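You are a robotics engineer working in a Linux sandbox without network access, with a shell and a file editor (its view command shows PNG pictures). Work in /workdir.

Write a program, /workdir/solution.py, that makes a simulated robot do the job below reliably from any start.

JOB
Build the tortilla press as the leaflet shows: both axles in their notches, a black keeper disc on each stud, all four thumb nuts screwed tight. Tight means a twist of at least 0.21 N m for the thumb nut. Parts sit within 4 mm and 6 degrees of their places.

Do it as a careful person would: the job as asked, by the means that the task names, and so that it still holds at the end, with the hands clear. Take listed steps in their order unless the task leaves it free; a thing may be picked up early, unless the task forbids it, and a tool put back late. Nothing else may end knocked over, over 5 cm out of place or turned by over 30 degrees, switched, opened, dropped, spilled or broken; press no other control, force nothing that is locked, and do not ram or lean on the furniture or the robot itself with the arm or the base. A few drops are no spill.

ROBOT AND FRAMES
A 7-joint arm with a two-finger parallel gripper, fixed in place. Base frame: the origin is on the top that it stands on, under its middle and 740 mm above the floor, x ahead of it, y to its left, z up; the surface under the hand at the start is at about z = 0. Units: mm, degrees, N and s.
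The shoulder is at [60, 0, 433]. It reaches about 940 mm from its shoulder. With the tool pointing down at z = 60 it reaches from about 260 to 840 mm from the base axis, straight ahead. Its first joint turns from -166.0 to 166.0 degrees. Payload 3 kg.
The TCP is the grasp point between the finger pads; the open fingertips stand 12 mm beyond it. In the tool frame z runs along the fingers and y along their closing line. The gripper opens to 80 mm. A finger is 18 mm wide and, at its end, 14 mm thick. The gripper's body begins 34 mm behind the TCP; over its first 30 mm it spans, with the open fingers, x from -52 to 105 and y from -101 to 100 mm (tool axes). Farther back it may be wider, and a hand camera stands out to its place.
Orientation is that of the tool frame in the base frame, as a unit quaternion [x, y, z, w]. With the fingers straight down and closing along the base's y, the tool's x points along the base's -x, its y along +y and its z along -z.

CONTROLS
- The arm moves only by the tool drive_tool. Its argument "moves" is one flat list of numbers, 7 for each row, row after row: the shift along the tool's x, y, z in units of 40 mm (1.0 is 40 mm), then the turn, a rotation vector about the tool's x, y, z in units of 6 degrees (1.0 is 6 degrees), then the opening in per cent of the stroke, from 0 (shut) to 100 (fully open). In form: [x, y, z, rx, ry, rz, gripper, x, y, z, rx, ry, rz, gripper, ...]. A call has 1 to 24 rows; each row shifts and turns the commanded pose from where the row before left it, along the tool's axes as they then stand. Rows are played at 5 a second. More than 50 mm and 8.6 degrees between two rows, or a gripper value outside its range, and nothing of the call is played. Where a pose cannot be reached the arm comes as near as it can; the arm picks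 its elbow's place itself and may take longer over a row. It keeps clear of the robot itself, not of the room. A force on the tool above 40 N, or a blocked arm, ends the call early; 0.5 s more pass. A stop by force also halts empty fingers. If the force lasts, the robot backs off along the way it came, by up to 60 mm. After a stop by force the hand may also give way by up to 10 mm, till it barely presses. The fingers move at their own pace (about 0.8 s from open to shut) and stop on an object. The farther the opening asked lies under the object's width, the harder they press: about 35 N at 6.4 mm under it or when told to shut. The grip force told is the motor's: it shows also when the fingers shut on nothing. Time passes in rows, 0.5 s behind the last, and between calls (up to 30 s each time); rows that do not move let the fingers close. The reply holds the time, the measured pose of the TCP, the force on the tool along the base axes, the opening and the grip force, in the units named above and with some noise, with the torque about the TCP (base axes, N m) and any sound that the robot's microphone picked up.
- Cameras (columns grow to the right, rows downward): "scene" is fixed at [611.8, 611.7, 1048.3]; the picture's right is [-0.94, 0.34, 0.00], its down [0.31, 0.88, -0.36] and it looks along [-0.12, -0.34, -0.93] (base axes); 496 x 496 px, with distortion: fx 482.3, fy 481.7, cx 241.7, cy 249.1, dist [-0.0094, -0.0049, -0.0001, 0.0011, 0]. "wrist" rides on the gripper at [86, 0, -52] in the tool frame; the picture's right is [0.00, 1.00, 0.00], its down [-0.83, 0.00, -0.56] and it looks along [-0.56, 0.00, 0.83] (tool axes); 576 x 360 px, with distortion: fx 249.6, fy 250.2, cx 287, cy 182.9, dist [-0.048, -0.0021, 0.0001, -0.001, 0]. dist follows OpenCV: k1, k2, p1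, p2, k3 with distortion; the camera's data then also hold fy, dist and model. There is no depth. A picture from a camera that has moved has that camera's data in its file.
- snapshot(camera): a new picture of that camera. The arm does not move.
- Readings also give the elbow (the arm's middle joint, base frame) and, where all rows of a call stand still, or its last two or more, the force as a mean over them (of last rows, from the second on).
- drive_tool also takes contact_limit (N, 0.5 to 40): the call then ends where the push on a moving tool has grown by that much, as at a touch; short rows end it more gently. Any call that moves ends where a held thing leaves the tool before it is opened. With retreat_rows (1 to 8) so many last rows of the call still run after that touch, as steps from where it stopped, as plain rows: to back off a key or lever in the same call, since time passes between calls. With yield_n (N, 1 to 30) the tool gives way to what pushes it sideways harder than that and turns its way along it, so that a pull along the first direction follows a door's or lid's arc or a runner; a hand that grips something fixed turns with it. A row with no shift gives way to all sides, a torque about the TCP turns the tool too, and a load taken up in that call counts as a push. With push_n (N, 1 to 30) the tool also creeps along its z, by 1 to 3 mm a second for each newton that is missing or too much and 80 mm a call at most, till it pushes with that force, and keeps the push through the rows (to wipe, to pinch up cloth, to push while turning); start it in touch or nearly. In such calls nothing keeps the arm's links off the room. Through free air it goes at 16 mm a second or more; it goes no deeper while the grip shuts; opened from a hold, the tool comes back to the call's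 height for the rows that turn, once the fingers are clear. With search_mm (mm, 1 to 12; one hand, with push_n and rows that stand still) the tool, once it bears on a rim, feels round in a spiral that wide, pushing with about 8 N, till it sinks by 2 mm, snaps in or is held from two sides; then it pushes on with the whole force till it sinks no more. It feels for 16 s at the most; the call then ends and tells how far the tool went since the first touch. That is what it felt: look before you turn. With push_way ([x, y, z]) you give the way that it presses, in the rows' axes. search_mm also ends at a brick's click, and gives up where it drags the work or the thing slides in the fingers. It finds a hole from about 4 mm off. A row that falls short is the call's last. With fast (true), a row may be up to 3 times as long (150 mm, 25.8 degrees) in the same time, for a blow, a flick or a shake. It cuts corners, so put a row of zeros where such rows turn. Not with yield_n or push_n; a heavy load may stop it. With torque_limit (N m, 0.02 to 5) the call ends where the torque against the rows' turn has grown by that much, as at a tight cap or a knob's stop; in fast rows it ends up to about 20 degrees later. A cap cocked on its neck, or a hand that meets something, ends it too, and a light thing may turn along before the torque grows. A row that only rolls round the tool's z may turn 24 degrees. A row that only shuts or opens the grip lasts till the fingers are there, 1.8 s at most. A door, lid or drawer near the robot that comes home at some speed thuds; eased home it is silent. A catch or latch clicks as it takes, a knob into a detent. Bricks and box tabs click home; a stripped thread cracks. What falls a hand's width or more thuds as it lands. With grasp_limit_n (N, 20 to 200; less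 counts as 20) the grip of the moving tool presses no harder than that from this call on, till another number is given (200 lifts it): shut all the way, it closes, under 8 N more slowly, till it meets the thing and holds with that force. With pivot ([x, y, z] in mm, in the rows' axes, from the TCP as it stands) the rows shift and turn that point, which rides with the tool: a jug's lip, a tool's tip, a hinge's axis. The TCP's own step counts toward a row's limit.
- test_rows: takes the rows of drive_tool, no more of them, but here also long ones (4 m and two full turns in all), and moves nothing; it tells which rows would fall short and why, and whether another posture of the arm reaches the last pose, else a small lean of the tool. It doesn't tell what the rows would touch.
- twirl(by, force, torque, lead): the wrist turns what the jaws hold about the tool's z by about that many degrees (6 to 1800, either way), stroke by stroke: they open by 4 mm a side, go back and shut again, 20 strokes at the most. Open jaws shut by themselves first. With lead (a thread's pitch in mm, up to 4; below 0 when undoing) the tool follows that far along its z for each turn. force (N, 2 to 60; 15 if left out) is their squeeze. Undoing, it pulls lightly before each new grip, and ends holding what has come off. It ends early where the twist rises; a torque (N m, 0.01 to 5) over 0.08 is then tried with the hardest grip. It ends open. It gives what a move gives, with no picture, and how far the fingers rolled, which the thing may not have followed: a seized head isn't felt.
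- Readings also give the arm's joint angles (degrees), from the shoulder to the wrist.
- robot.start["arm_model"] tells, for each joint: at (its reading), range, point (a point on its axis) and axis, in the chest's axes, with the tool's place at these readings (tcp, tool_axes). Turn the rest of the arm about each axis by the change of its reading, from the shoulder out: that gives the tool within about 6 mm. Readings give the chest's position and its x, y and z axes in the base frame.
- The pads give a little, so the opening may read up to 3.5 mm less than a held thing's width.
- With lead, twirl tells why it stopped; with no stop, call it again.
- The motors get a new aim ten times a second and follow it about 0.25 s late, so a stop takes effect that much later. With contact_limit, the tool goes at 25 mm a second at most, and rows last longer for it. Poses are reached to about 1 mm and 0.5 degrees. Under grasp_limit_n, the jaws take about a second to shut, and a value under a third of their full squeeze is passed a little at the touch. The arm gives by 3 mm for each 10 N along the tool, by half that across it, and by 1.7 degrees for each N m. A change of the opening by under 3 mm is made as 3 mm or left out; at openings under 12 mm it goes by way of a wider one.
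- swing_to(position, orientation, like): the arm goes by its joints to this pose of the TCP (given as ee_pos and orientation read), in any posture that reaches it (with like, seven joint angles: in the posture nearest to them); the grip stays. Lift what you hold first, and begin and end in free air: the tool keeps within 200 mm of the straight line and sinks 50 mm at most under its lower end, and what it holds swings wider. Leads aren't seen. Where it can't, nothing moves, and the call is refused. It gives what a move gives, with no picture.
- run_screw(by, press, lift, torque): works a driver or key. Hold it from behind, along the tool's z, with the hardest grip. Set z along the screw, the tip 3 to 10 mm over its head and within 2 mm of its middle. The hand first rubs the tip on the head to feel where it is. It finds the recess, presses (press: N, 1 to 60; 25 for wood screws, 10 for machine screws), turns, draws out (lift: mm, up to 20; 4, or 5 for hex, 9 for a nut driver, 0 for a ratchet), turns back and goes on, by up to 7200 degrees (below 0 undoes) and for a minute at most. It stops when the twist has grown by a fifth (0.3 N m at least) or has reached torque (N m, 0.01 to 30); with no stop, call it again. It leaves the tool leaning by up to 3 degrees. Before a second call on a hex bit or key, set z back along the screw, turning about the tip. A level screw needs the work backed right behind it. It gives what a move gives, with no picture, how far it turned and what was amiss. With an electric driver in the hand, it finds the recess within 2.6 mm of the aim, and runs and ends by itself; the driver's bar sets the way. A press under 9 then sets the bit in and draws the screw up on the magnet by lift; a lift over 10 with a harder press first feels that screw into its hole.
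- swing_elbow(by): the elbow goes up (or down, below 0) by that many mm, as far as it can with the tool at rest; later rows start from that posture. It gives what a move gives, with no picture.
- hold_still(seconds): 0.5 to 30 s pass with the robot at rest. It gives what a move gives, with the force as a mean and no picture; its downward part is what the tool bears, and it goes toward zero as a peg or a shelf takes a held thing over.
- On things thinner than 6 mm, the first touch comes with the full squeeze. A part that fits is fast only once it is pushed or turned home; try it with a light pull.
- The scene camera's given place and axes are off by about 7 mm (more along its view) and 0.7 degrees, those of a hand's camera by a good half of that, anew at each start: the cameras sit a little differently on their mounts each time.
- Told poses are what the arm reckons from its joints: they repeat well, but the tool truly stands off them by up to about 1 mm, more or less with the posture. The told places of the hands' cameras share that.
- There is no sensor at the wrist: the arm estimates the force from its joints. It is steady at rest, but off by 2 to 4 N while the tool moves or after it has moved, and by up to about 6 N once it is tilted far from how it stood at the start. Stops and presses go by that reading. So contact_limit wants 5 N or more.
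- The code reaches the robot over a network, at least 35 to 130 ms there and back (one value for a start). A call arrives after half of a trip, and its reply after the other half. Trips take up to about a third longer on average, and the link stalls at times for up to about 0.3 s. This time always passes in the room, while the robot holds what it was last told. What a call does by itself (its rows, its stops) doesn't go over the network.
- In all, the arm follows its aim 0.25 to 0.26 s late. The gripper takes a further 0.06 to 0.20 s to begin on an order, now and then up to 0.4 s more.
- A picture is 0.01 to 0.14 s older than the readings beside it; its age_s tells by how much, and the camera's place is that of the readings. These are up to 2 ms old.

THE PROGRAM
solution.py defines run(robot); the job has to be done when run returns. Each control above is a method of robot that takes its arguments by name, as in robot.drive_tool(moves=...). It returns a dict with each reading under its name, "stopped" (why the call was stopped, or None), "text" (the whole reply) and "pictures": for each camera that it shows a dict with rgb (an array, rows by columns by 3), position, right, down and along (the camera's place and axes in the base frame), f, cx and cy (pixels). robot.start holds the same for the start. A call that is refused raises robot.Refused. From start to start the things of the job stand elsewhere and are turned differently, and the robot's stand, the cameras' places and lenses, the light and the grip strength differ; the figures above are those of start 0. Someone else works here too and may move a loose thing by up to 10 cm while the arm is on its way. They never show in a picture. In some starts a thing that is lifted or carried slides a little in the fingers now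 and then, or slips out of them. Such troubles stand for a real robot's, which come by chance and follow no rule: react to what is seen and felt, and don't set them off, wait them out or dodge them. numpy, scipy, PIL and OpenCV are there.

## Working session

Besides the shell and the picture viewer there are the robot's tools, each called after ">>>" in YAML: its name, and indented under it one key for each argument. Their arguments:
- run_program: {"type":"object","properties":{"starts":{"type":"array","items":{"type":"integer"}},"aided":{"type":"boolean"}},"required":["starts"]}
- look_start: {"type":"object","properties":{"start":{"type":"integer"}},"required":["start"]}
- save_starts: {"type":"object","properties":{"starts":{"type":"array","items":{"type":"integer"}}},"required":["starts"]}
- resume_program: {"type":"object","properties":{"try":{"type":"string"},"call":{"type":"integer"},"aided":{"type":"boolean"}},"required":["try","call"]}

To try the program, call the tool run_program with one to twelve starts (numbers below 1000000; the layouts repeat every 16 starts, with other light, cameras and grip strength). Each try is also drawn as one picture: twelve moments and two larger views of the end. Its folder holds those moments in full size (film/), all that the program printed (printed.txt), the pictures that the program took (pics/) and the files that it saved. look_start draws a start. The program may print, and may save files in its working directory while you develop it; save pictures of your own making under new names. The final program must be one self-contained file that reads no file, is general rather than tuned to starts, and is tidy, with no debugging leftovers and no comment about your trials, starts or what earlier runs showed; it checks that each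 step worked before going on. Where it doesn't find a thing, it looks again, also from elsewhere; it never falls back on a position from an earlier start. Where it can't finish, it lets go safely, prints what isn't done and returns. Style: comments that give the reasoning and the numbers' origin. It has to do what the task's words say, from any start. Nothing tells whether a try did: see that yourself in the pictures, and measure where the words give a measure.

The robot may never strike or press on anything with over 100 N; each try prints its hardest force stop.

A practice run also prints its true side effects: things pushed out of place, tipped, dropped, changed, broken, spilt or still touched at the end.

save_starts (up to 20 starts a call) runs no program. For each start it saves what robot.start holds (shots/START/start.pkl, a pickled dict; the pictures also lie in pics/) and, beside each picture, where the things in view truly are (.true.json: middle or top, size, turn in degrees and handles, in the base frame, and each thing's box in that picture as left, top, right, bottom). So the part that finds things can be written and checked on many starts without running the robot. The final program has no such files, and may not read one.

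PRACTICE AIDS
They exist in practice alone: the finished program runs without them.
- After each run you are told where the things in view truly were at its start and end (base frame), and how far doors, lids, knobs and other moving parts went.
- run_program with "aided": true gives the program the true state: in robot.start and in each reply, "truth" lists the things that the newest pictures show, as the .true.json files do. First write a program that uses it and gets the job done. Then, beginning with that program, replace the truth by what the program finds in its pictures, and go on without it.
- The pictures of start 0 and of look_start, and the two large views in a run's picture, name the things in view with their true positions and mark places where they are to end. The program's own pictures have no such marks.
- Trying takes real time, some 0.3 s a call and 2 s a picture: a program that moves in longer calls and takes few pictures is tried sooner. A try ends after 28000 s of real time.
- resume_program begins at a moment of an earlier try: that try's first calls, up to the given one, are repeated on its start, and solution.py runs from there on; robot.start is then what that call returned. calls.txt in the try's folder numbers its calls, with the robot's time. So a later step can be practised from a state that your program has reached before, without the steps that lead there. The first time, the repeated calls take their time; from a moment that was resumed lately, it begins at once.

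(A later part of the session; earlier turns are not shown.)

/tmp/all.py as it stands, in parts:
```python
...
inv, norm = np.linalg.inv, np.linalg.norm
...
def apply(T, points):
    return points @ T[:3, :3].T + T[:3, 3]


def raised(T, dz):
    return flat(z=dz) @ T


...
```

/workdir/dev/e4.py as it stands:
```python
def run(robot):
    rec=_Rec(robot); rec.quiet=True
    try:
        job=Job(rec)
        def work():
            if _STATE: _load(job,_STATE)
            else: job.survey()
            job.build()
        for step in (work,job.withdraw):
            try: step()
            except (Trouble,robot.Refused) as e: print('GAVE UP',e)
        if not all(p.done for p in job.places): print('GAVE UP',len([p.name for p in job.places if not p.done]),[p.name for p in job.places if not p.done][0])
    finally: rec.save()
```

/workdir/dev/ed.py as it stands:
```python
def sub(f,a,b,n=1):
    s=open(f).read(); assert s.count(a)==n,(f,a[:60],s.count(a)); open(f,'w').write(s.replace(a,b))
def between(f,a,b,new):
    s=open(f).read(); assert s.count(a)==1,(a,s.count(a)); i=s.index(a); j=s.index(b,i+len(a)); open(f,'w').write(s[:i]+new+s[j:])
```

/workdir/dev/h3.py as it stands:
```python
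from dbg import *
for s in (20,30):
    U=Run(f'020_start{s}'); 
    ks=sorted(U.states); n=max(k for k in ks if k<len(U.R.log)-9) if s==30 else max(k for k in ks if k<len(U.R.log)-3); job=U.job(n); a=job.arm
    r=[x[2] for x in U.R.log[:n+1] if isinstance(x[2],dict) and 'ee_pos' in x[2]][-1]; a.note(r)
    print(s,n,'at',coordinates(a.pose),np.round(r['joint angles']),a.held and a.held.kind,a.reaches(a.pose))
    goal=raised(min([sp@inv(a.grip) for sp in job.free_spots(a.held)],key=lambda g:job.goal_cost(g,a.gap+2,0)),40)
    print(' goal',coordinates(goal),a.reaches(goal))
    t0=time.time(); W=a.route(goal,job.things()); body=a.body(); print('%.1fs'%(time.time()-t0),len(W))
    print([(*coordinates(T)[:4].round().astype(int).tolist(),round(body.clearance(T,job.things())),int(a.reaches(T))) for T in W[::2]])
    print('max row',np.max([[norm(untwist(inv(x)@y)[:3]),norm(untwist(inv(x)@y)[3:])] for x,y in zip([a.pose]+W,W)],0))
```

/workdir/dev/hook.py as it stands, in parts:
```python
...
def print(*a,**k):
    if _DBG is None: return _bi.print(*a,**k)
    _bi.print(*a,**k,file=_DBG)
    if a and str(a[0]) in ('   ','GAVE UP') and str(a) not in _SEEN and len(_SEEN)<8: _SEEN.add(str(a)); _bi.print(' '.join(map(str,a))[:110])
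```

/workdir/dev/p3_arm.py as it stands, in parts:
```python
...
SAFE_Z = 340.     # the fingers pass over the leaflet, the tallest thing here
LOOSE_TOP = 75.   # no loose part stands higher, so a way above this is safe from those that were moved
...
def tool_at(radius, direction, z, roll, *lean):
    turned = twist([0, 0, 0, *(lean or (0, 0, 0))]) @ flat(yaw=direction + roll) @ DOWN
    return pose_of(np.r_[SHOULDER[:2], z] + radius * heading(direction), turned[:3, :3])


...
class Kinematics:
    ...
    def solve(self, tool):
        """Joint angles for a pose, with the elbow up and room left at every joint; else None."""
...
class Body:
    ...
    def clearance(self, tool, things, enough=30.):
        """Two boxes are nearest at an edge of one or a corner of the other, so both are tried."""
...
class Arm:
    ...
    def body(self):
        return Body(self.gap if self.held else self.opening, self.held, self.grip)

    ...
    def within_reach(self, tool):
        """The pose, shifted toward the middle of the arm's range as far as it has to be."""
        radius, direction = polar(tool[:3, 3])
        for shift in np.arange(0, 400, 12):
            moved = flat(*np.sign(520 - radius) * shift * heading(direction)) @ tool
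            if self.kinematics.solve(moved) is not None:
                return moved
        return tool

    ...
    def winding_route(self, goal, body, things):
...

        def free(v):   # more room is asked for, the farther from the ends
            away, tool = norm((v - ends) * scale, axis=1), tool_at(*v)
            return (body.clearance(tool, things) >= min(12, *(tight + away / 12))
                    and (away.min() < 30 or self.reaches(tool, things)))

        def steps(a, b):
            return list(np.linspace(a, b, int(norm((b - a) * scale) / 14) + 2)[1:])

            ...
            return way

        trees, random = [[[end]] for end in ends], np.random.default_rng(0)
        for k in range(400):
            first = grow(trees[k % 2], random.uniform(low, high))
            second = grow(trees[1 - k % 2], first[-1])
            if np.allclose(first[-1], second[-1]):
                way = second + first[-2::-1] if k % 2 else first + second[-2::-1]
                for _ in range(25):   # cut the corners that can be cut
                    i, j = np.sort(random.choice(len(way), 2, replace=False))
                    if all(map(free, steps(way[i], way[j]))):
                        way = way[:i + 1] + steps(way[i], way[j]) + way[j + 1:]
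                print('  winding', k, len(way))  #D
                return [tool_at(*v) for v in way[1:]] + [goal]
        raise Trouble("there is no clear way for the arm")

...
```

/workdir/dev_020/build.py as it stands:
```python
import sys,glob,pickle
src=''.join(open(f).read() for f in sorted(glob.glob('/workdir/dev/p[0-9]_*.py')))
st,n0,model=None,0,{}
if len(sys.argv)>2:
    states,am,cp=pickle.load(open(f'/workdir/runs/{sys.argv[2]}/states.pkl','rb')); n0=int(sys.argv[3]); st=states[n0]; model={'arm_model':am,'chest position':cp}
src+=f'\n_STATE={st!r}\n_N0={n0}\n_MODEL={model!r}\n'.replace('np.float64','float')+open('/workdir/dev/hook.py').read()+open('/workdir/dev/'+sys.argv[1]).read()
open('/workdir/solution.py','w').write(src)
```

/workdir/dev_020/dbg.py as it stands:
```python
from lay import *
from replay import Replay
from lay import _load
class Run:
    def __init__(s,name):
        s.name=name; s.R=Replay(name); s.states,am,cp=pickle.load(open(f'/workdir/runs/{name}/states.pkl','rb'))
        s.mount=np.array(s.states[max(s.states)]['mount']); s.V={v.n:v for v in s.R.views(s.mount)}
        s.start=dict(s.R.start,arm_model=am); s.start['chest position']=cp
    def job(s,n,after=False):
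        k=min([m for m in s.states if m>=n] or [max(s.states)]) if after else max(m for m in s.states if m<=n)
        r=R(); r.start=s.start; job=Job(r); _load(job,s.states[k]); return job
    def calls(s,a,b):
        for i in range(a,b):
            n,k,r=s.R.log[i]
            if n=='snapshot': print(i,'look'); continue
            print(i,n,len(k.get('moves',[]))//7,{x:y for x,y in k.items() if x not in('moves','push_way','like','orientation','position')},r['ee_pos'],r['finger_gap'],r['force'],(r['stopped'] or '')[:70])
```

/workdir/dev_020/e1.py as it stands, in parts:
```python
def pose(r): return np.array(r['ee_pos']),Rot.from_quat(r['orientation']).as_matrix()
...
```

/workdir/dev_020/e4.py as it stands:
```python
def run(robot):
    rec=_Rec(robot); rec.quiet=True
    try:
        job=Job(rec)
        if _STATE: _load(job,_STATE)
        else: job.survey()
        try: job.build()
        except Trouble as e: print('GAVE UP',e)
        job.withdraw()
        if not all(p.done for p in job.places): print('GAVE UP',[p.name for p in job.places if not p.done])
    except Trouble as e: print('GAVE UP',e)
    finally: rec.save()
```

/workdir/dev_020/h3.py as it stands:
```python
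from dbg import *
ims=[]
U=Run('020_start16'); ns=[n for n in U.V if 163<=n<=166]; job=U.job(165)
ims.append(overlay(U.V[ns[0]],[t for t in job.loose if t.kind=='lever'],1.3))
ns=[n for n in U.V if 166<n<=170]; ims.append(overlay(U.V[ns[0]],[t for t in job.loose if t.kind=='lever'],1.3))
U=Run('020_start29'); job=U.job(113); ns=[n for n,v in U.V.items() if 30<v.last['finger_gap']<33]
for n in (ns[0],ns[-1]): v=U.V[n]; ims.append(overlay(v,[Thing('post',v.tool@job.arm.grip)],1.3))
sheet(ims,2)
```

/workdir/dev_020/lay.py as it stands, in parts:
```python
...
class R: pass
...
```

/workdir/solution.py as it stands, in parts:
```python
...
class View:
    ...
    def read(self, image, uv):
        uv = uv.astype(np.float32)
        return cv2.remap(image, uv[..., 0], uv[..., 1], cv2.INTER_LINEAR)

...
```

```bash
cd /workdir/dev; python - <<'E'
from ed import *
sub('p3_arm.py','''        def free(v):   # more room is asked for, the farther from the ends
            away, tool = norm((v - ends) * scale, axis=1), tool_at(*v)
            return (body.clearance(tool, things) >= min(12, *(tight + away / 12))
''','''        def free(v):   # more height and room are asked for, the farther from the ends
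            away, tool = norm((v - ends) * scale, axis=1), tool_at(*v)
            return (apply(tool, body.points)[:, 2].min() > min(LOOSE_TOP, away.min() / 3 - 10)
                    and body.clearance(tool, things) >= min(12, *(tight + away / 12))
''')
sub('h3.py',"    print(' goal'","    if s==30: goal=a.within_reach(raised(a.pose, max(0, SAFE_Z + 40 - a.pose[2, 3])))\n    print(' goal'")
E
python h3.py; python -c "
from dbg import *
U=Run('020_start30')
for i in range(340,384):
    n,k,r=U.R.log[i] if i<len(U.R.log) else (0,0,0)
    if isinstance(r,dict) and 'ee_pos' in r and n!='snapshot': print(i,n,len(k.get('moves',[]))//7,r['ee_pos'],np.round(r['joint angles']).astype(int).tolist(),(r['stopped'] or '')[:50])
"
```

```text
20 123 at [242.   25.9  82.4 -60.1 -11.1  -3.9  -0. ] [ 58.  28. -16. 173.  12. -16.  67.] post True
 goal [421.2  77.5 100.3  58.2   8.5   4.6   0. ] True
341 drive_tool 21 [601.1, -562.1, 199.6] [-54, 61, 14, 58, -14, 62, 6] 
343 drive_tool 13 [395.8, -722.0, 198.4] [-70, 67, 10, 46, -9, 67, 3] 
345 drive_tool 24 [526.5, -166.1, 320.0] [-68, 0, 48, 136, 0, 44, -75] 
346 drive_tool 13 [434.8, -9.3, 200.8] [-58, 2, 55, 160, -6, 18, -101] 
348 drive_tool 8 [434.4, -9.4, 380.4] [-42, -35, 40, 153, 26, 58, -126] 
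349 swing_to 0 [434.9, -9.7, 380.1] [-1, -27, -1, 154, -1, 53, -105] 
350 drive_tool 24 [290.5, -59.4, 344.8] [-34, -41, 14, 166, 17, 75, 14] 
351 drive_tool 7 [290.5, -58.6, 131.5] [-33, 8, 17, 170, 21, 22, 9] 
353 drive_tool 8 [277.2, -46.6, 86.6] [-34, 21, 18, 169, 24, 10, 7] 
355 drive_tool 11 [272.2, -39.9, 60.7] [-34, 29, 19, 168, 25, 2, 6] 
356 drive_tool 2 [272.4, -40.0, 60.9] [-34, 29, 19, 168, 25, 2, 6] 
357 drive_tool 6 [271.9, -39.9, 86.3] [-35, 21, 21, 170, 25, 7, 7] 
359 drive_tool 17 [301.4, -45.0, 194.3] [-34, -10, 22, 172, 25, 37, 12] stopped in row 4: the held thing left the tool; th
360 drive_tool 2 [301.8, -45.3, 194.2] [-34, -10, 22, 172, 25, 37, 12] 
361 drive_tool 9 [361.5, -56.0, 200.3] [-31, -8, 24, 172, 13, 16, -9] 
363 drive_tool 13 [301.6, -51.2, 134.9] [-89, -42, 114, 168, 84, 35, -10] 
365 drive_tool 7 [295.3, -55.5, 87.0] [-100, -50, 128, 163, 99, 37, -20] 
367 drive_tool 10 [291.7, -59.1, 60.5] [-104, -55, 134, 160, 106, 38, -24] 
368 drive_tool 2 [292.0, -58.2, 61.6] [-104, -55, 134, 160, 106, 38, -24] 
369 drive_tool 6 [291.8, -58.6, 85.1] [-101, -51, 129, 163, 100, 37, -21] 
381 drive_tool 5 [292.5, -59.0, 125.3] [-93, -43, 118, 168, 89, 35, -15] 
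382 drive_tool 17 [292.0, -59.2, 379.8] [-57, -74, 47, 167, 35, 83, 2] Traceback (most recent call last):
  File "/workdir/dev/h3.py", line 10, in <module>
    t0=time.time(); W=a.route(goal,job.things()); body=a.body(); print('%.1fs'%(time.time()-t0),len(W))
                      ~~~~~~~^^^^^^^^^^^^^^^^^^^
  File "/tmp/all.py", line 875, in route
    return self.winding_route(goal, body, things)
           ~~~~~~~~~~~~~~~~~~^^^^^^^^^^^^^^^^^^^^
  File "/tmp/all.py", line 914, in winding_route
    raise Trouble("there is no clear way for the arm")
common.Trouble: there is no clear way for the arm
```

```bash
cd /workdir/dev; python - <<'E'
from ed import *
sub('p3_arm.py','''        def free(v):   # more height and room are asked for, the farther from the ends
            away, tool = norm((v - ends) * scale, axis=1), tool_at(*v)
            return (apply(tool, body.points)[:, 2].min() > min(LOOSE_TOP, away.min() / 3 - 10)
                    and body.clearance(tool, things) >= min(12, *(tight + away / 12))
''','''        def free(v):   # more room is asked for, the farther from the ends
            away, tool = norm((v - ends) * scale, axis=1), tool_at(*v)
            return (body.clearance(tool, things) >= min(12, *(tight + away / 12))
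''')
sub('p3_arm.py','''                for _ in range(25):   # cut the corners that can be cut
                    i, j = np.sort(random.choice(len(way), 2, replace=False))
                    if all(map(free, steps(way[i], way[j]))):
                        way = way[:i + 1] + steps(way[i], way[j]) + way[j + 1:]
''','''                for i in list(range(1, len(way) - 1)) * 2:   # the arm would cut sharp corners anyhow
                    if free((way[i - 1] + way[i + 1]) / 2):
                        way[i] = (way[i - 1] + way[i + 1]) / 2
''')
E
python h3.py | cut -c1-900; python - <<'E'
from dbg import *
U=Run('020_start30'); job=U.job(361); K=job.arm.kinematics; print(K.range.tolist())
import glob
rows=[]
for d in sorted(glob.glob('/workdir/runs/020*')):
    log=pickle.load(open(d+'/log.pkl','rb')); prev=None
    for i,(n,k,r) in enumerate(log):
        if isinstance(r,dict) and 'joint angles' in r and n=='drive_tool':
            j=np.array(r['joint angles'])
            if prev is not None and abs(j[2]-prev[2])>50: print(d[-7:],i,len(k['moves'])//7,prev.round().astype(int).tolist(),j.round().astype(int).tolist(),r['ee_pos'])
            rows.append(j)
        if isinstance(r,dict) and 'joint angles' in r: prev=np.array(r['joint angles'])
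rows=np.array(rows); print(rows.min(0),rows.max(0)); print(np.sort(rows[:,3])[-40:])
E
```

```text
20 123 at [242.   25.9  82.4 -60.1 -11.1  -3.9  -0. ] [ 58.  28. -16. 173.  12. -16.  67.] post True
 goal [421.2  77.5 100.3  58.2   8.5   4.6   0. ] True
  winding 0 38
1.5s 38
[(247, 27, 83, -57, 14, 1), (257, 30, 84, -51, 19, 1), (266, 33, 85, -44, 18, 1), (276, 36, 86, -38, 17, 1), (286, 38, 87, -31, 16, 1), (295, 41, 88, -25, 21, 1), (305, 44, 89, -19, 25, 1), (315, 47, 90, -12, 27, 1), (324, 50, 91, -6, 27, 1), (334, 52, 92, 1, 28, 1), (344, 55, 93, 7, 29, 1), (353, 58, 94, 13, 21, 1), (363, 61, 94, 20, 21, 1), (373, 64, 95, 26, 26, 1), (382, 66, 96, 33, 25, 1), (392, 69, 97, 39, 26, 1), (402, 72, 98, 45, 28, 1), (412, 75, 99, 52, 30, 1), (421, 78, 100, 58, 30, 1)]
max row [11.3  4.6]
30 374 at [239.6 -14.3  85.1 -33.8  -6.8   7.3   0. ] [-101.  -51.  129.  163.  100.   37.  -21.] post True
 goal [239.6 -14.3 380.  -33.8  -6.8   7.3   0. ] True
  winding 116 51
2.4s 51
[(242, -15, 98, -35, 30, 0), (247, -15, 124, -38, 30, 1), (254, -15, 149, -39, 30, 1), (263, -16, 173, -40, 30, 1), (272, -17, 196, -41, 30, 1), (282, -18, 220, -41, 30, 1), (292, -19, 243, -42, 30, 1), (303, -20, 266, -43, 30, 1), (313, -21, 290, -44, 30, 1), (323, -22, 313, -44, 30, 1), (333, -23, 336, -45, 30, 1), (343, -24, 360, -46, 30, 1), (350, -25, 381, -46, 30, 1), (344, -25, 393, -45, 30, 1), (331, -24, 400, -43, 30, 1), (318, -24, 404, -39, 30, 1), (304, -24, 407, -34, 30, 1), (302, -24, 408, -32, 30, 1), (306, -23, 409, -33, 30, 1), (303, -21, 409, -39, 30, 1), (294, -20, 408, -48, 30, 1), (283, -19, 404, -52, 30, 1), (271, -18, 398, -49, 30, 1), (259, -16, 391, -43, 30, 1), (246, -15, 384, -37, 30, 1), (240, -14, 380, -34, 30, 1)]
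max row [13.1  4.6]
[[-164.0, 164.0], [-99.0, 99.0], [-164.0, 164.0], [6.0, 174.0], [-164.0, 164.0], [-33.0, 179.0], [-209.0, 119.0]]
start28 93 22 [33, 80, -12, 54, -4, 19, 31] [-15, 51, 40, 130, -22, 1, -57] [502.9, 333.6, 106.1]
start30 282 16 [-27, 34, 18, 124, -23, 29, -131] [56, 30, -35, 171, 0, -28, -31] [383.0, 45.0, 120.5]
start30 285 14 [56, 30, -35, 171, 0, -28, -31] [146, 50, -121, 168, 48, 36, -77] [412.7, 44.9, 337.8]
start30 363 13 [-31, -8, 24, 172, 13, 16, -9] [-89, -42, 114, 168, 84, 35, -10] [301.6, -51.2, 134.9]
start30 382 17 [-93, -43, 118, 168, 89, 35, -15] [-57, -74, 47, 167, 35, 83, 2] [292.0, -59.2, 379.8]
[-112.2  -73.9 -121.2   34.4 -125.6  -28.3 -183.2] [145.6  91.9 133.7 173.5 120.1  91.6 108.5]
[170.7 170.7 170.8 170.8 170.9 171.  171.  171.1 171.1 171.2 171.2 171.2 171.2 171.3 171.4 171.4 171.4 171.6 171.6 171.6 171.7 171.7 171.7 171.7 171.8 171.8
 171.9 171.9 171.9 172.3 172.3 172.4 172.5 172.6 172.6 172.6 172.9 172.9 173.3 173.5]
```

```bash
cd /workdir/dev; python - <<'E'
from ed import *
sub('p3_arm.py','''            if self.kinematics.solve(moved) is not None:
                return moved
''','''            joints = self.kinematics.solve(moved)
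            if joints is not None and joints[3] < 170:   # folded further, the arm may swing its elbow round
                return moved
''')
E
python build.py e4.py; python -c "
import ast;ast.parse(open('/workdir/solution.py').read())"; python -m pyflakes /workdir/solution.py 2>/dev/null | head; python f1.py 4 > /tmp/o0 & python f1.py 14 > /tmp/o1; wait; cat /tmp/o0 /tmp/o1
```

```text
4 | yoke9L plate8t10s10 post3 post26(c2)t10s5L ->[147, 412] post3 lever10t30 disc4 disc4 disc2 disc19(c3)t10 nut6 nut6 nut8 nut51(c2)t40 25s
14 | yoke7L plate19t20s25 drag plate6s10 post4 post10t20 lever8t30 disc5 disc5 disc3 disc8t10 nut6 nut6 nut6 nut6 20s
```

>>> run_program:
  starts: [33,34,36,37,38,39,42,43,44,45,46,47]

```text
start 33: the program ran to its end; ended at 1297 s after 476 calls; force stops 0; side effects: none; picture: runs/021_start33/film.png
truly, at the start (base frame, mm): press base middle [521.0, 381.0, 59.0], turned 179.0 degrees; hinge yoke middle [840.0, 261.0, 17.0], turned -90.0 degrees; top plate middle [786.0, 412.0, 26.0], turned 99.0 degrees; lever post middle [481.0, 241.0, 32.0], turned -99.0 degrees; lever post middle [295.0, 281.0, 36.0], turned 45.0 degrees; press lever middle [120.0, 378.0, 15.0], turned -90.0 degrees; keeper disc middle [442.0, 527.0, 5.0], turned -130.0 degrees; keeper disc middle [250.0, 346.0, 9.0], turned -180.0 degrees; keeper disc middle [23.0, 449.0, 5.0], turned -150.0 degrees; keeper disc middle [263.0, 414.0, 9.0], turned 57.0 degrees; thumb nut middle [595.0, 524.0, 8.0], turned -53.0 degrees; thumb nut middle [514.0, 543.0, 8.0], turned -78.0 degrees; thumb nut middle [288.0, 552.0, 8.0], turned -77.0 degrees; thumb nut middle [180.0, 381.0, 12.0], turned -180.0 degrees; small parts tray middle [220.0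, 376.0, 5.0], turned -180.0 degrees
truly, at the end (base frame, mm): press base middle [521.0, 381.0, 59.0], turned 179.0 degrees; hinge yoke middle [624.0, 379.0, 49.0], turned 179.0 degrees; top plate middle [739.0, 391.0, 50.0], turned 169.0 degrees; lever post middle [481.0, 241.0, 32.0], turned -99.0 degrees; lever post middle [295.0, 281.0, 36.0], turned 45.0 degrees; press lever middle [120.0, 378.0, 15.0], turned -90.0 degrees; keeper disc middle [442.0, 527.0, 5.0], turned -130.0 degrees; keeper disc middle [250.0, 346.0, 9.0], turned -180.0 degrees; keeper disc middle [23.0, 449.0, 5.0], turned -150.0 degrees; keeper disc middle [263.0, 414.0, 9.0], turned 57.0 degrees; thumb nut middle [595.0, 524.0, 8.0], turned -53.0 degrees; thumb nut middle [514.0, 543.0, 8.0], turned -78.0 degrees; thumb nut middle [288.0, 552.0, 8.0], turned -77.0 degrees; thumb nut middle [180.0, 381.0, 12.0], turned -180.0 degrees; large parts tray middle [838.0, 377.0, 5.0], turned -179.0 degrees; tortilla press leaflet middle [559.0, 57.0, 133.0], turned 172.0 degrees
    the plate slipped out of the fingers
    the plate is not where it was
    there is no plate in sight
GAVE UP the top plate could not be put in place
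GAVE UP 12 top plate

start 34: the program ran to its end; ended at 1445 s after 479 calls; force stops 0; side effects: none; picture: runs/021_start34/film.png
truly, at the start (base frame, mm): press base middle [529.0, 271.0, 59.0], turned -177.0 degrees; hinge yoke middle [854.0, 155.0, 17.0], turned -93.0 degrees; top plate middle [863.0, 315.0, 26.0], turned 177.0 degrees; lever post middle [510.0, 123.0, 32.0], turned 90.0 degrees; lever post middle [4.0, 354.0, 32.0], turned -166.0 degrees; press lever middle [120.0, 278.0, 15.0], turned -90.0 degrees; keeper disc middle [339.0, 293.0, 9.0], turned 63.0 degrees; keeper disc middle [250.0, 246.0, 9.0], turned 180.0 degrees; keeper disc middle [340.0, 364.0, 9.0], turned -53.0 degrees; keeper disc middle [250.0, 318.0, 9.0], turned 180.0 degrees; thumb nut middle [338.0, 463.0, 8.0], turned -31.0 degrees; thumb nut middle [454.0, 425.0, 8.0], turned 53.0 degrees; thumb nut middle [377.0, 98.0, 8.0], turned -168.0 degrees; thumb nut middle [180.0, 281.0, 12.0], turned 180.0 degrees; small parts tray middle [220.0, 276.0, 5.0], turned -180.0 degrees; tortilla press leaflet middle [493.0, -49.0, 133.0], turned 175.0 degrees
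truly, at the end (base frame, mm): press base middle [528.0, 271.0, 59.0], turned -177.0 degrees; hinge yoke middle [631.0, 276.0, 49.0], turned -177.0 degrees; top plate middle [545.0, 272.0, 58.0], turned -177.0 degrees; lever post middle [426.0, 230.0, 64.0], turned -177.0 degrees; lever post middle [422.0, 303.0, 64.0], turned 3.0 degrees; press lever middle [520.0, 271.0, 91.0], turned -177.0 degrees; keeper disc middle [422.0, 310.0, 100.0], turned 157.0 degrees; keeper disc middle [635.0, 211.0, 66.0], turned -147.0 degrees; keeper disc middle [427.0, 222.0, 100.0], turned 40.0 degrees; keeper disc middle [629.0, 343.0, 66.0], turned -117.0 degrees; thumb nut middle [635.0, 210.0, 78.0], turned -80.0 degrees; thumb nut middle [422.0, 310.0, 112.0], turned 5.0 degrees; thumb nut middle [426.0, 222.0, 112.0], turned -37.0 degrees; thumb nut middle [629.0, 342.0, 78.0], turned 26.0 degrees; tortilla press leaflet middle [493.0, -49.0, 133.0], turned 175.0 degrees; large parts tray middle [861.0, 270.0, 5.0], turned 177.0 degrees
    the plate slipped out of the fingers
    the fingers did not get round the plate

start 36: the program ran to its end; ended at 396 s after 202 calls; force stops 0; side effects: none; picture: runs/021_start36/film.png
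truly, at the start (base frame, mm): press base middle [485.0, 335.0, 59.0], turned -179.0 degrees; hinge yoke middle [790.0, 211.0, 17.0], turned -90.0 degrees; top plate middle [790.0, 371.0, 26.0], turned 180.0 degrees; lever post middle [277.0, 105.0, 32.0], turned -44.0 degrees; lever post middle [246.0, 204.0, 36.0], turned 128.0 degrees; press lever middle [70.0, 328.0, 15.0], turned -90.0 degrees; keeper disc middle [276.0, 326.0, 9.0], turned -150.0 degrees; keeper disc middle [192.0, 304.0, 9.0], turned 127.0 degrees; keeper disc middle [427.0, 180.0, 5.0], turned 82.0 degrees; keeper disc middle [200.0, 368.0, 9.0], turned 180.0 degrees; thumb nut middle [341.0, 270.0, 8.0], turned 2.0 degrees; thumb nut middle [192.0, 473.0, 12.0], turned -160.0 degrees; thumb nut middle [246.0, 512.0, 8.0], turned -85.0 degrees; thumb nut middle [130.0, 331.0, 12.0], turned 180.0 degrees; small parts tray middle [170.0, 326.0, 5.0], turned -180.0 degrees
truly, at the end (base frame, mm): press base middle [485.0, 335.0, 59.0], turned -179.0 degrees; hinge yoke middle [588.0, 338.0, 49.0], turned -179.0 degrees; top plate middle [501.0, 336.0, 58.0], turned -179.0 degrees; lever post middle [381.0, 297.0, 64.0], turned -179.0 degrees; lever post middle [380.0, 370.0, 64.0], turned 1.0 degrees; press lever middle [70.0, 328.0, 15.0], turned -90.0 degrees; keeper disc middle [276.0, 326.0, 9.0], turned -149.0 degrees; keeper disc middle [192.0, 304.0, 9.0], turned 128.0 degrees; keeper disc middle [427.0, 180.0, 5.0], turned 82.0 degrees; keeper disc middle [200.0, 368.0, 9.0], turned -180.0 degrees; thumb nut middle [341.0, 270.0, 8.0], turned 2.0 degrees; thumb nut middle [192.0, 473.0, 12.0], turned -160.0 degrees; thumb nut middle [246.0, 512.0, 8.0], turned -85.0 degrees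; thumb nut middle [130.0, 331.0, 12.0], turned -180.0 degrees; small parts tray middle [170.0, 326.0, 5.0], turned -180.0 degrees
    the lever is not where it was
    there is no room for the fingers at the lever
GAVE UP the press lever could not be put in place
GAVE UP 9 press lever

start 37: the program ran to its end; ended at 2336 s after 964 calls; force stops 0; side effects: none; picture: runs/021_start37/film.png
truly, at the start (base frame, mm): press base middle [524.0, 278.0, 59.0], turned 179.0 degrees; hinge yoke middle [837.0, 153.0, 17.0], turned -89.0 degrees; top plate middle [859.0, 318.0, 26.0], turned -128.0 degrees; lever post middle [313.0, 195.0, 36.0], turned 60.0 degrees; lever post middle [220.0, 171.0, 36.0], turned -90.0 degrees; press lever middle [120.0, 278.0, 15.0], turned -90.0 degrees; keeper disc middle [511.0, 119.0, 5.0], turned -71.0 degrees; keeper disc middle [250.0, 246.0, 9.0], turned -180.0 degrees; keeper disc middle [498.0, 433.0, 5.0], turned -50.0 degrees; keeper disc middle [250.0, 318.0, 9.0], turned -180.0 degrees; thumb nut middle [627.0, 425.0, 8.0], turned 179.0 degrees; thumb nut middle [413.0, 443.0, 8.0], turned -38.0 degrees; thumb nut middle [323.0, 270.0, 12.0], turned -166.0 degrees; thumb nut middle [180.0, 281.0, 12.0], turned -180.0 degrees; small parts tray middle [220.0, 276.0, 5.0], turned -180.0 degrees
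truly, at the end (base frame, mm): press base middle [524.0, 278.0, 59.0], turned 179.0 degrees; hinge yoke middle [627.0, 276.0, 49.0], turned -1.0 degrees; top plate middle [541.0, 278.0, 58.0], turned 179.0 degrees; lever post middle [421.0, 317.0, 64.0], turned -2.0 degrees; lever post middle [367.0, 232.0, 37.0], turned 180.0 degrees; press lever middle [120.0, 278.0, 15.0], turned -90.0 degrees; keeper disc middle [511.0, 119.0, 5.0], turned -71.0 degrees; keeper disc middle [250.0, 246.0, 9.0], turned -180.0 degrees; keeper disc middle [498.0, 433.0, 5.0], turned -50.0 degrees; keeper disc middle [250.0, 318.0, 9.0], turned -180.0 degrees; thumb nut middle [627.0, 425.0, 8.0], turned 179.0 degrees; thumb nut middle [413.0, 443.0, 8.0], turned -38.0 degrees; thumb nut middle [323.0, 270.0, 12.0], turned -166.0 degrees; thumb nut middle [180.0, 281.0, 12.0], turned -180.0 degrees; small parts tray middle [220.0, 276.0, 5.0], turned -180.0 degrees
    the plate is not where it was
    the post slipped out of the fingers
    the post is not where it was
    there is no post in sight
    there is no room for the fingers at the post
GAVE UP the lever post 2 could not be put in place
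GAVE UP 10 lever post 2

start 38: the program ran to its end; ended at 960 s after 370 calls; force stops 0; side effects: none; picture: runs/021_start38/film.png
truly, at the start (base frame, mm): press base middle [480.0, 314.0, 59.0], turned -174.0 degrees; hinge yoke middle [798.0, 207.0, 17.0], turned -88.0 degrees; top plate middle [814.0, 371.0, 26.0], turned -122.0 degrees; lever post middle [226.0, 438.0, 36.0], turned 22.0 degrees; lever post middle [254.0, 271.0, 36.0], turned -8.0 degrees; press lever middle [70.0, 328.0, 15.0], turned -90.0 degrees; keeper disc middle [371.0, 474.0, 5.0], turned -23.0 degrees; keeper disc middle [200.0, 296.0, 9.0], turned 180.0 degrees; keeper disc middle [146.0, 418.0, 9.0], turned -176.0 degrees; keeper disc middle [200.0, 368.0, 9.0], turned 180.0 degrees; thumb nut middle [194.0, 217.0, 12.0], turned 129.0 degrees; thumb nut middle [433.0, 490.0, 8.0], turned 80.0 degrees; thumb nut middle [234.0, 515.0, 8.0], turned 6.0 degrees; thumb nut middle [130.0, 331.0, 12.0], turned 180.0 degrees; tortilla press leaflet middle [495.0, 5.0, 133.0], turned -174.0 degrees; large parts tray middle [794.0, 322.0, 5.0], turned -178.0 degrees
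truly, at the end (base frame, mm): press base middle [479.0, 313.0, 59.0], turned -174.0 degrees; hinge yoke middle [582.0, 324.0, 49.0], turned 6.0 degrees; top plate middle [496.0, 315.0, 58.0], turned -174.0 degrees; lever post middle [379.0, 267.0, 64.0], turned -174.0 degrees; lever post middle [372.0, 340.0, 64.0], turned 5.0 degrees; press lever middle [471.0, 314.0, 91.0], turned -174.0 degrees; keeper disc middle [380.0, 259.0, 101.0], turned -167.0 degrees; keeper disc middle [371.0, 347.0, 101.0], turned -99.0 degrees; keeper disc middle [576.0, 390.0, 66.0], turned -63.0 degrees; keeper disc middle [589.0, 258.0, 67.0], turned -114.0 degrees; thumb nut middle [194.0, 217.0, 12.0], turned 129.0 degrees; thumb nut middle [576.0, 389.0, 78.0], turned -102.0 degrees; thumb nut middle [234.0, 515.0, 8.0], turned 6.0 degrees; thumb nut middle [589.0, 258.0, 79.0], turned 63.0 degrees; tortilla press leaflet middle [495.0, 5.0, 133.0], turned -174.0 degrees; large parts tray middle [794.0, 322.0, 5.0], turned -178.0 degrees
    the nut is not down on its disc yet
    there is no clear way for the arm
GAVE UP the thumb nut on short stud 2 could not be put in place
GAVE UP there is no clear way for the arm
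GAVE UP 4 thumb nut on short stud 1

start 39: the program ran to its end; ended at 1550 s after 472 calls; force stops 0; side effects: none; picture: runs/021_start39/film.png
truly, at the start (base frame, mm): press base middle [376.0, -430.0, 59.0], turned 90.0 degrees; hinge yoke middle [272.0, -729.0, 17.0], turned 174.0 degrees; top plate middle [428.0, -747.0, 26.0], turned 169.0 degrees; lever post middle [242.0, -215.0, 36.0], turned -114.0 degrees; lever post middle [334.0, -248.0, 36.0], turned -73.0 degrees; press lever middle [367.0, -24.0, 15.0], turned -179.0 degrees; keeper disc middle [562.0, -260.0, 5.0], turned 6.0 degrees; keeper disc middle [336.0, -154.0, 9.0], turned 91.0 degrees; keeper disc middle [531.0, -387.0, 5.0], turned 45.0 degrees; keeper disc middle [408.0, -154.0, 9.0], turned 91.0 degrees; thumb nut middle [239.0, -409.0, 8.0], turned 146.0 degrees; thumb nut middle [551.0, -482.0, 8.0], turned 81.0 degrees; thumb nut middle [549.0, -120.0, 8.0], turned -155.0 degrees; thumb nut middle [371.0, -84.0, 12.0], turned 91.0 degrees; tortilla press leaflet middle [90.0, -389.0, 133.0], turned 90.0 degrees; large parts tray middle [387.0, -741.0, 5.0], turned 84.0 degrees
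truly, at the end (base frame, mm): press base middle [376.0, -427.0, 59.0], turned 90.0 degrees; hinge yoke middle [376.0, -531.0, 49.0], turned 90.0 degrees; top plate middle [377.0, -445.0, 58.0], turned 90.0 degrees; lever post middle [340.0, -323.0, 64.0], turned 90.0 degrees; lever post middle [414.0, -324.0, 64.0], turned -91.0 degrees; press lever middle [376.0, -419.0, 91.0], turned 90.0 degrees; keeper disc middle [442.0, -532.0, 66.0], turned 5.0 degrees; keeper disc middle [421.0, -324.0, 100.0], turned 90.0 degrees; keeper disc middle [333.0, -323.0, 100.0], turned 45.0 degrees; keeper disc middle [311.0, -531.0, 66.0], turned 91.0 degrees; thumb nut middle [333.0, -323.0, 112.0], turned -69.0 degrees; thumb nut middle [310.0, -531.0, 78.0], turned -110.0 degrees; thumb nut middle [421.0, -324.0, 112.0], turned -176.0 degrees; thumb nut middle [442.0, -532.0, 78.0], turned 54.0 degrees; tortilla press leaflet middle [90.0, -389.0, 133.0], turned 90.0 degrees; large parts tray middle [387.0, -741.0, 5.0], turned 84.0 degrees
    the nut is not down on its disc yet

start 42: the program ran to its end; ended at 1338 s after 421 calls; force stops 0; side effects: none; picture: runs/021_start42/film.png
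truly, at the start (base frame, mm): press base middle [537.0, 394.0, 59.0], turned 176.0 degrees; hinge yoke middle [854.0, 252.0, 17.0], turned -91.0 degrees; top plate middle [801.0, 386.0, 26.0], turned 88.0 degrees; lever post middle [334.0, 437.0, 36.0], turned -92.0 degrees; lever post middle [280.0, 162.0, 32.0], turned 87.0 degrees; press lever middle [120.0, 378.0, 15.0], turned -90.0 degrees; keeper disc middle [228.0, 513.0, 9.0], turned 81.0 degrees; keeper disc middle [271.0, 343.0, 9.0], turned 86.0 degrees; keeper disc middle [557.0, 247.0, 5.0], turned -47.0 degrees; keeper disc middle [250.0, 418.0, 9.0], turned 180.0 degrees; thumb nut middle [465.0, 244.0, 8.0], turned 147.0 degrees; thumb nut middle [277.0, 570.0, 8.0], turned -83.0 degrees; thumb nut middle [459.0, 533.0, 8.0], turned 151.0 degrees; thumb nut middle [195.0, 409.0, 12.0], turned -175.0 degrees; small parts tray middle [220.0, 376.0, 5.0], turned -180.0 degrees
truly, at the end (base frame, mm): press base middle [536.0, 393.0, 59.0], turned 176.0 degrees; hinge yoke middle [639.0, 386.0, 49.0], turned 177.0 degrees; top plate middle [553.0, 391.0, 58.0], turned 177.0 degrees; lever post middle [434.0, 436.0, 64.0], turned -4.0 degrees; lever post middle [430.0, 363.0, 64.0], turned 177.0 degrees; press lever middle [527.0, 393.0, 91.0], turned 176.0 degrees; keeper disc middle [435.0, 444.0, 100.0], turned 78.0 degrees; keeper disc middle [636.0, 321.0, 66.0], turned 173.0 degrees; keeper disc middle [429.0, 356.0, 100.0], turned -51.0 degrees; keeper disc middle [644.0, 453.0, 66.0], turned -93.0 degrees; thumb nut middle [429.0, 356.0, 112.0], turned 119.0 degrees; thumb nut middle [644.0, 452.0, 78.0], turned -97.0 degrees; thumb nut middle [435.0, 443.0, 112.0], turned 154.0 degrees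; thumb nut middle [635.0, 320.0, 78.0], turned -125.0 degrees; tortilla press leaflet middle [537.0, 78.0, 133.0], turned -180.0 degrees; large parts tray middle [856.0, 367.0, 5.0], turned 179.0 degrees
    the nut is not where it was

start 43: the program ran to its end; ended at 1482 s after 472 calls; force stops 0; side effects: none; picture: runs/021_start43/film.png
truly, at the start (base frame, mm): press base middle [480.0, 376.0, 59.0], turned 180.0 degrees; hinge yoke middle [768.0, 257.0, 17.0], turned -91.0 degrees; top plate middle [801.0, 426.0, 26.0], turned -174.0 degrees; lever post middle [368.0, 530.0, 32.0], turned -78.0 degrees; lever post middle [282.0, 289.0, 36.0], turned 35.0 degrees; press lever middle [70.0, 378.0, 15.0], turned -90.0 degrees; keeper disc middle [407.0, 241.0, 5.0], turned -126.0 degrees; keeper disc middle [196.0, 330.0, 9.0], turned -60.0 degrees; keeper disc middle [68.0, 561.0, 5.0], turned -177.0 degrees; keeper disc middle [219.0, 420.0, 9.0], turned 107.0 degrees; thumb nut middle [526.0, 503.0, 8.0], turned 133.0 degrees; thumb nut middle [432.0, 532.0, 8.0], turned 61.0 degrees; thumb nut middle [282.0, 230.0, 12.0], turned -173.0 degrees; thumb nut middle [138.0, 406.0, 12.0], turned 153.0 degrees; small parts tray middle [170.0, 376.0, 5.0], turned -180.0 degrees; tortilla press leaflet middle [501.0, 88.0, 133.0], turned 179.0 degrees
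truly, at the end (base frame, mm): press base middle [479.0, 374.0, 59.0], turned 180.0 degrees; hinge yoke middle [582.0, 373.0, 49.0], turned 0.0 degrees; top plate middle [496.0, 374.0, 58.0], turned 180.0 degrees; lever post middle [374.0, 338.0, 64.0], turned -179.0 degrees; lever post middle [375.0, 412.0, 64.0], turned -2.0 degrees; press lever middle [470.0, 373.0, 91.0], turned 179.0 degrees; keeper disc middle [375.0, 331.0, 100.0], turned -107.0 degrees; keeper disc middle [582.0, 439.0, 66.0], turned 15.0 degrees; keeper disc middle [374.0, 419.0, 100.0], turned -178.0 degrees; keeper disc middle [582.0, 308.0, 66.0], turned -164.0 degrees; thumb nut middle [375.0, 419.0, 112.0], turned 105.0 degrees; thumb nut middle [582.0, 307.0, 78.0], turned -132.0 degrees; thumb nut middle [374.0, 331.0, 112.0], turned 172.0 degrees; thumb nut middle [583.0, 439.0, 78.0], turned -178.0 degrees; tortilla press leaflet middle [501.0, 88.0, 133.0], turned 179.0 degrees; large parts tray middle [805.0, 381.0, 5.0], turned -174.0 degrees
    the disc is not where it was

start 44: the program ran to its end; ended at 2217 s after 849 calls; force stops 0; side effects: none; picture: runs/021_start44/film.png
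truly, at the start (base frame, mm): press base middle [493.0, 332.0, 59.0], turned -179.0 degrees; hinge yoke middle [517.0, 186.0, 13.0], turned -103.0 degrees; top plate middle [825.0, 357.0, 26.0], turned 93.0 degrees; lever post middle [272.0, 217.0, 36.0], turned 38.0 degrees; lever post middle [-36.0, 274.0, 32.0], turned -95.0 degrees; press lever middle [70.0, 328.0, 15.0], turned -90.0 degrees; keeper disc middle [386.0, 185.0, 5.0], turned 27.0 degrees; keeper disc middle [200.0, 296.0, 9.0], turned -180.0 degrees; keeper disc middle [549.0, 472.0, 5.0], turned 70.0 degrees; keeper disc middle [212.0, 373.0, 9.0], turned -103.0 degrees; thumb nut middle [99.0, 520.0, 8.0], turned -91.0 degrees; thumb nut middle [436.0, 464.0, 8.0], turned 49.0 degrees; thumb nut middle [282.0, 409.0, 12.0], turned -6.0 degrees; thumb nut middle [130.0, 331.0, 12.0], turned 180.0 degrees; small parts tray middle [170.0, 326.0, 5.0], turned -180.0 degrees
truly, at the end (base frame, mm): press base middle [486.0, 330.0, 59.0], turned -179.0 degrees; hinge yoke middle [590.0, 331.0, 49.0], turned -179.0 degrees; top plate middle [504.0, 327.0, 58.0], turned -178.0 degrees; lever post middle [381.0, 366.0, 64.0], turned 0.0 degrees; lever post middle [382.0, 293.0, 64.0], turned -179.0 degrees; press lever middle [477.0, 332.0, 91.0], turned -179.0 degrees; keeper disc middle [382.0, 285.0, 100.0], turned 58.0 degrees; keeper disc middle [590.0, 265.0, 66.0], turned -103.0 degrees; keeper disc middle [381.0, 374.0, 100.0], turned -64.0 degrees; keeper disc middle [589.0, 397.0, 66.0], turned -27.0 degrees; thumb nut middle [381.0, 373.0, 112.0], turned -96.0 degrees; thumb nut middle [382.0, 285.0, 112.0], turned 29.0 degrees; thumb nut middle [589.0, 397.0, 78.0], turned 46.0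 degrees; thumb nut middle [590.0, 265.0, 78.0], turned -170.0 degrees; tortilla press leaflet middle [436.0, 28.0, 133.0], turned -180.0 degrees; large parts tray middle [800.0, 321.0, 5.0], turned -178.0 degrees
    the plate would not go into its place
    the press base is not to be seen
    it can't be seen how the plate lies in the fingers
    the plate is not where it was
    the lever does not sit in its place
    the disc is not where it was
    the nut is not down on its disc yet
    there is no room for the fingers at the nut

start 45: the program ran to its end; ended at 1620 s after 537 calls; force stops 0; side effects: none; picture: runs/021_start45/film.png
truly, at the start (base frame, mm): press base middle [431.0, 337.0, 59.0], turned -175.0 degrees; hinge yoke middle [792.0, 226.0, 17.0], turned -108.0 degrees; top plate middle [785.0, 362.0, 26.0], turned -178.0 degrees; lever post middle [234.0, 359.0, 36.0], turned -95.0 degrees; lever post middle [219.0, 438.0, 36.0], turned 119.0 degrees; press lever middle [19.0, 318.0, 15.0], turned -90.0 degrees; keeper disc middle [235.0, 237.0, 9.0], turned -37.0 degrees; keeper disc middle [150.0, 286.0, 9.0], turned -180.0 degrees; keeper disc middle [410.0, 481.0, 5.0], turned -124.0 degrees; keeper disc middle [149.0, 358.0, 9.0], turned -180.0 degrees; thumb nut middle [326.0, 493.0, 8.0], turned -33.0 degrees; thumb nut middle [420.0, 196.0, 8.0], turned 76.0 degrees; thumb nut middle [116.0, 455.0, 12.0], turned 168.0 degrees; thumb nut middle [79.0, 321.0, 12.0], turned -180.0 degrees; small parts tray middle [119.0, 316.0, 5.0], turned -180.0 degrees
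truly, at the end (base frame, mm): press base middle [431.0, 336.0, 59.0], turned -175.0 degrees; hinge yoke middle [534.0, 345.0, 49.0], turned -175.0 degrees; top plate middle [449.0, 337.0, 58.0], turned -175.0 degrees; lever post middle [331.0, 290.0, 64.0], turned -175.0 degrees; lever post middle [325.0, 364.0, 64.0], turned 4.0 degrees; press lever middle [423.0, 336.0, 91.0], turned -175.0 degrees; keeper disc middle [541.0, 280.0, 66.0], turned 74.0 degrees; keeper disc middle [325.0, 371.0, 100.0], turned 48.0 degrees; keeper disc middle [332.0, 284.0, 100.0], turned -103.0 degrees; keeper disc middle [528.0, 411.0, 66.0], turned -114.0 degrees; thumb nut middle [529.0, 411.0, 78.0], turned 144.0 degrees; thumb nut middle [324.0, 371.0, 112.0], turned -139.0 degrees; thumb nut middle [332.0, 283.0, 112.0], turned 148.0 degrees; thumb nut middle [541.0, 280.0, 78.0], turned -5.0 degrees; tortilla press leaflet middle [446.0, 7.0, 133.0], turned 172.0 degrees; small parts tray middle [119.0, 316.0, 5.0], turned -180.0 degrees
    the lever slipped out of the fingers

start 46: the program ran to its end; ended at 350 s after 116 calls; force stops 0; side effects: none; picture: runs/021_start46/film.png
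truly, at the start (base frame, mm): press base middle [627.0, -187.0, 59.0], turned -135.0 degrees; hinge yoke middle [717.0, -500.0, 17.0], turned -133.0 degrees; top plate middle [826.0, -382.0, 26.0], turned 137.0 degrees; lever post middle [306.0, -107.0, 36.0], turned 28.0 degrees; lever post middle [270.0, -34.0, 36.0], turned -135.0 degrees; press lever middle [274.0, 112.0, 15.0], turned -135.0 degrees; keeper disc middle [589.0, -5.0, 5.0], turned 168.0 degrees; keeper disc middle [344.0, -2.0, 9.0], turned 135.0 degrees; keeper disc middle [435.0, -147.0, 5.0], turned 89.0 degrees; keeper disc middle [409.0, 22.0, 9.0], turned -177.0 degrees; thumb nut middle [388.0, -202.0, 8.0], turned 19.0 degrees; thumb nut middle [486.0, 40.0, 12.0], turned -54.0 degrees; thumb nut middle [508.0, 150.0, 8.0], turned -120.0 degrees; thumb nut middle [319.0, 72.0, 12.0], turned 135.0 degrees; tortilla press leaflet middle [365.0, -434.0, 133.0], turned 132.0 degrees; small parts tray middle [344.0, 40.0, 5.0], turned 135.0 degrees
truly, at the end (base frame, mm): press base middle [627.0, -187.0, 59.0], turned -135.0 degrees; hinge yoke middle [701.0, -113.0, 49.0], turned -135.0 degrees; top plate middle [831.0, -398.0, 26.0], turned 133.0 degrees; lever post middle [306.0, -107.0, 36.0], turned 28.0 degrees; lever post middle [270.0, -34.0, 36.0], turned -135.0 degrees; press lever middle [274.0, 112.0, 15.0], turned -135.0 degrees; keeper disc middle [589.0, -5.0, 5.0], turned 168.0 degrees; keeper disc middle [344.0, -2.0, 9.0], turned 135.0 degrees; keeper disc middle [435.0, -147.0, 5.0], turned 89.0 degrees; keeper disc middle [409.0, 22.0, 9.0], turned -177.0 degrees; thumb nut middle [388.0, -202.0, 8.0], turned 19.0 degrees; thumb nut middle [486.0, 40.0, 12.0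], turned -54.0 degrees; thumb nut middle [508.0, 150.0, 8.0], turned -120.0 degrees; thumb nut middle [319.0, 72.0, 12.0], turned 135.0 degrees; large parts tray middle [795.0, -415.0, 5.0], turned 137.0 degrees; tortilla press leaflet middle [365.0, -434.0, 133.0], turned 132.0 degrees
    the plate slipped out of the fingers
    there is no room for the fingers at the plate
GAVE UP the top plate could not be put in place
GAVE UP 12 top plate

start 47: the program ran to its end; ended at 1404 s after 458 calls; force stops 0; side effects: none; picture: runs/021_start47/film.png
truly, at the start (base frame, mm): press base middle [542.0, 289.0, 59.0], turned 180.0 degrees; hinge yoke middle [867.0, 169.0, 17.0], turned -87.0 degrees; top plate middle [824.0, 321.0, 26.0], turned -84.0 degrees; lever post middle [588.0, 146.0, 32.0], turned 9.0 degrees; lever post middle [457.0, 123.0, 32.0], turned -84.0 degrees; press lever middle [120.0, 278.0, 15.0], turned -90.0 degrees; keeper disc middle [247.0, 398.0, 9.0], turned 180.0 degrees; keeper disc middle [250.0, 246.0, 9.0], turned 180.0 degrees; keeper disc middle [640.0, 441.0, 5.0], turned 64.0 degrees; keeper disc middle [250.0, 318.0, 9.0], turned 180.0 degrees; thumb nut middle [468.0, 435.0, 8.0], turned 130.0 degrees; thumb nut middle [190.0, 459.0, 8.0], turned -19.0 degrees; thumb nut middle [357.0, 381.0, 12.0], turned -109.0 degrees; thumb nut middle [180.0, 281.0, 12.0], turned 180.0 degrees; small parts tray middle [220.0, 276.0, 5.0], turned -180.0 degrees
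truly, at the end (base frame, mm): press base middle [542.0, 289.0, 59.0], turned 180.0 degrees; hinge yoke middle [645.0, 289.0, 49.0], turned 0.0 degrees; top plate middle [559.0, 289.0, 58.0], turned 180.0 degrees; lever post middle [439.0, 326.0, 64.0], turned -1.0 degrees; lever post middle [437.0, 253.0, 64.0], turned 179.0 degrees; press lever middle [534.0, 290.0, 91.0], turned 179.0 degrees; keeper disc middle [438.0, 334.0, 100.0], turned 179.0 degrees; keeper disc middle [647.0, 355.0, 66.0], turned -150.0 degrees; keeper disc middle [438.0, 246.0, 100.0], turned -72.0 degrees; keeper disc middle [645.0, 223.0, 66.0], turned -90.0 degrees; thumb nut middle [438.0, 334.0, 112.0], turned 86.0 degrees; thumb nut middle [646.0, 222.0, 78.0], turned -62.0 degrees; thumb nut middle [438.0, 246.0, 112.0], turned -137.0 degrees; thumb nut middle [647.0, 354.0, 78.0], turned 16.0 degrees; tortilla press leaflet middle [522.0, -21.0, 133.0], turned -178.0 degrees; large parts tray middle [862.0, 284.0, 5.0], turned -177.0 degrees
```

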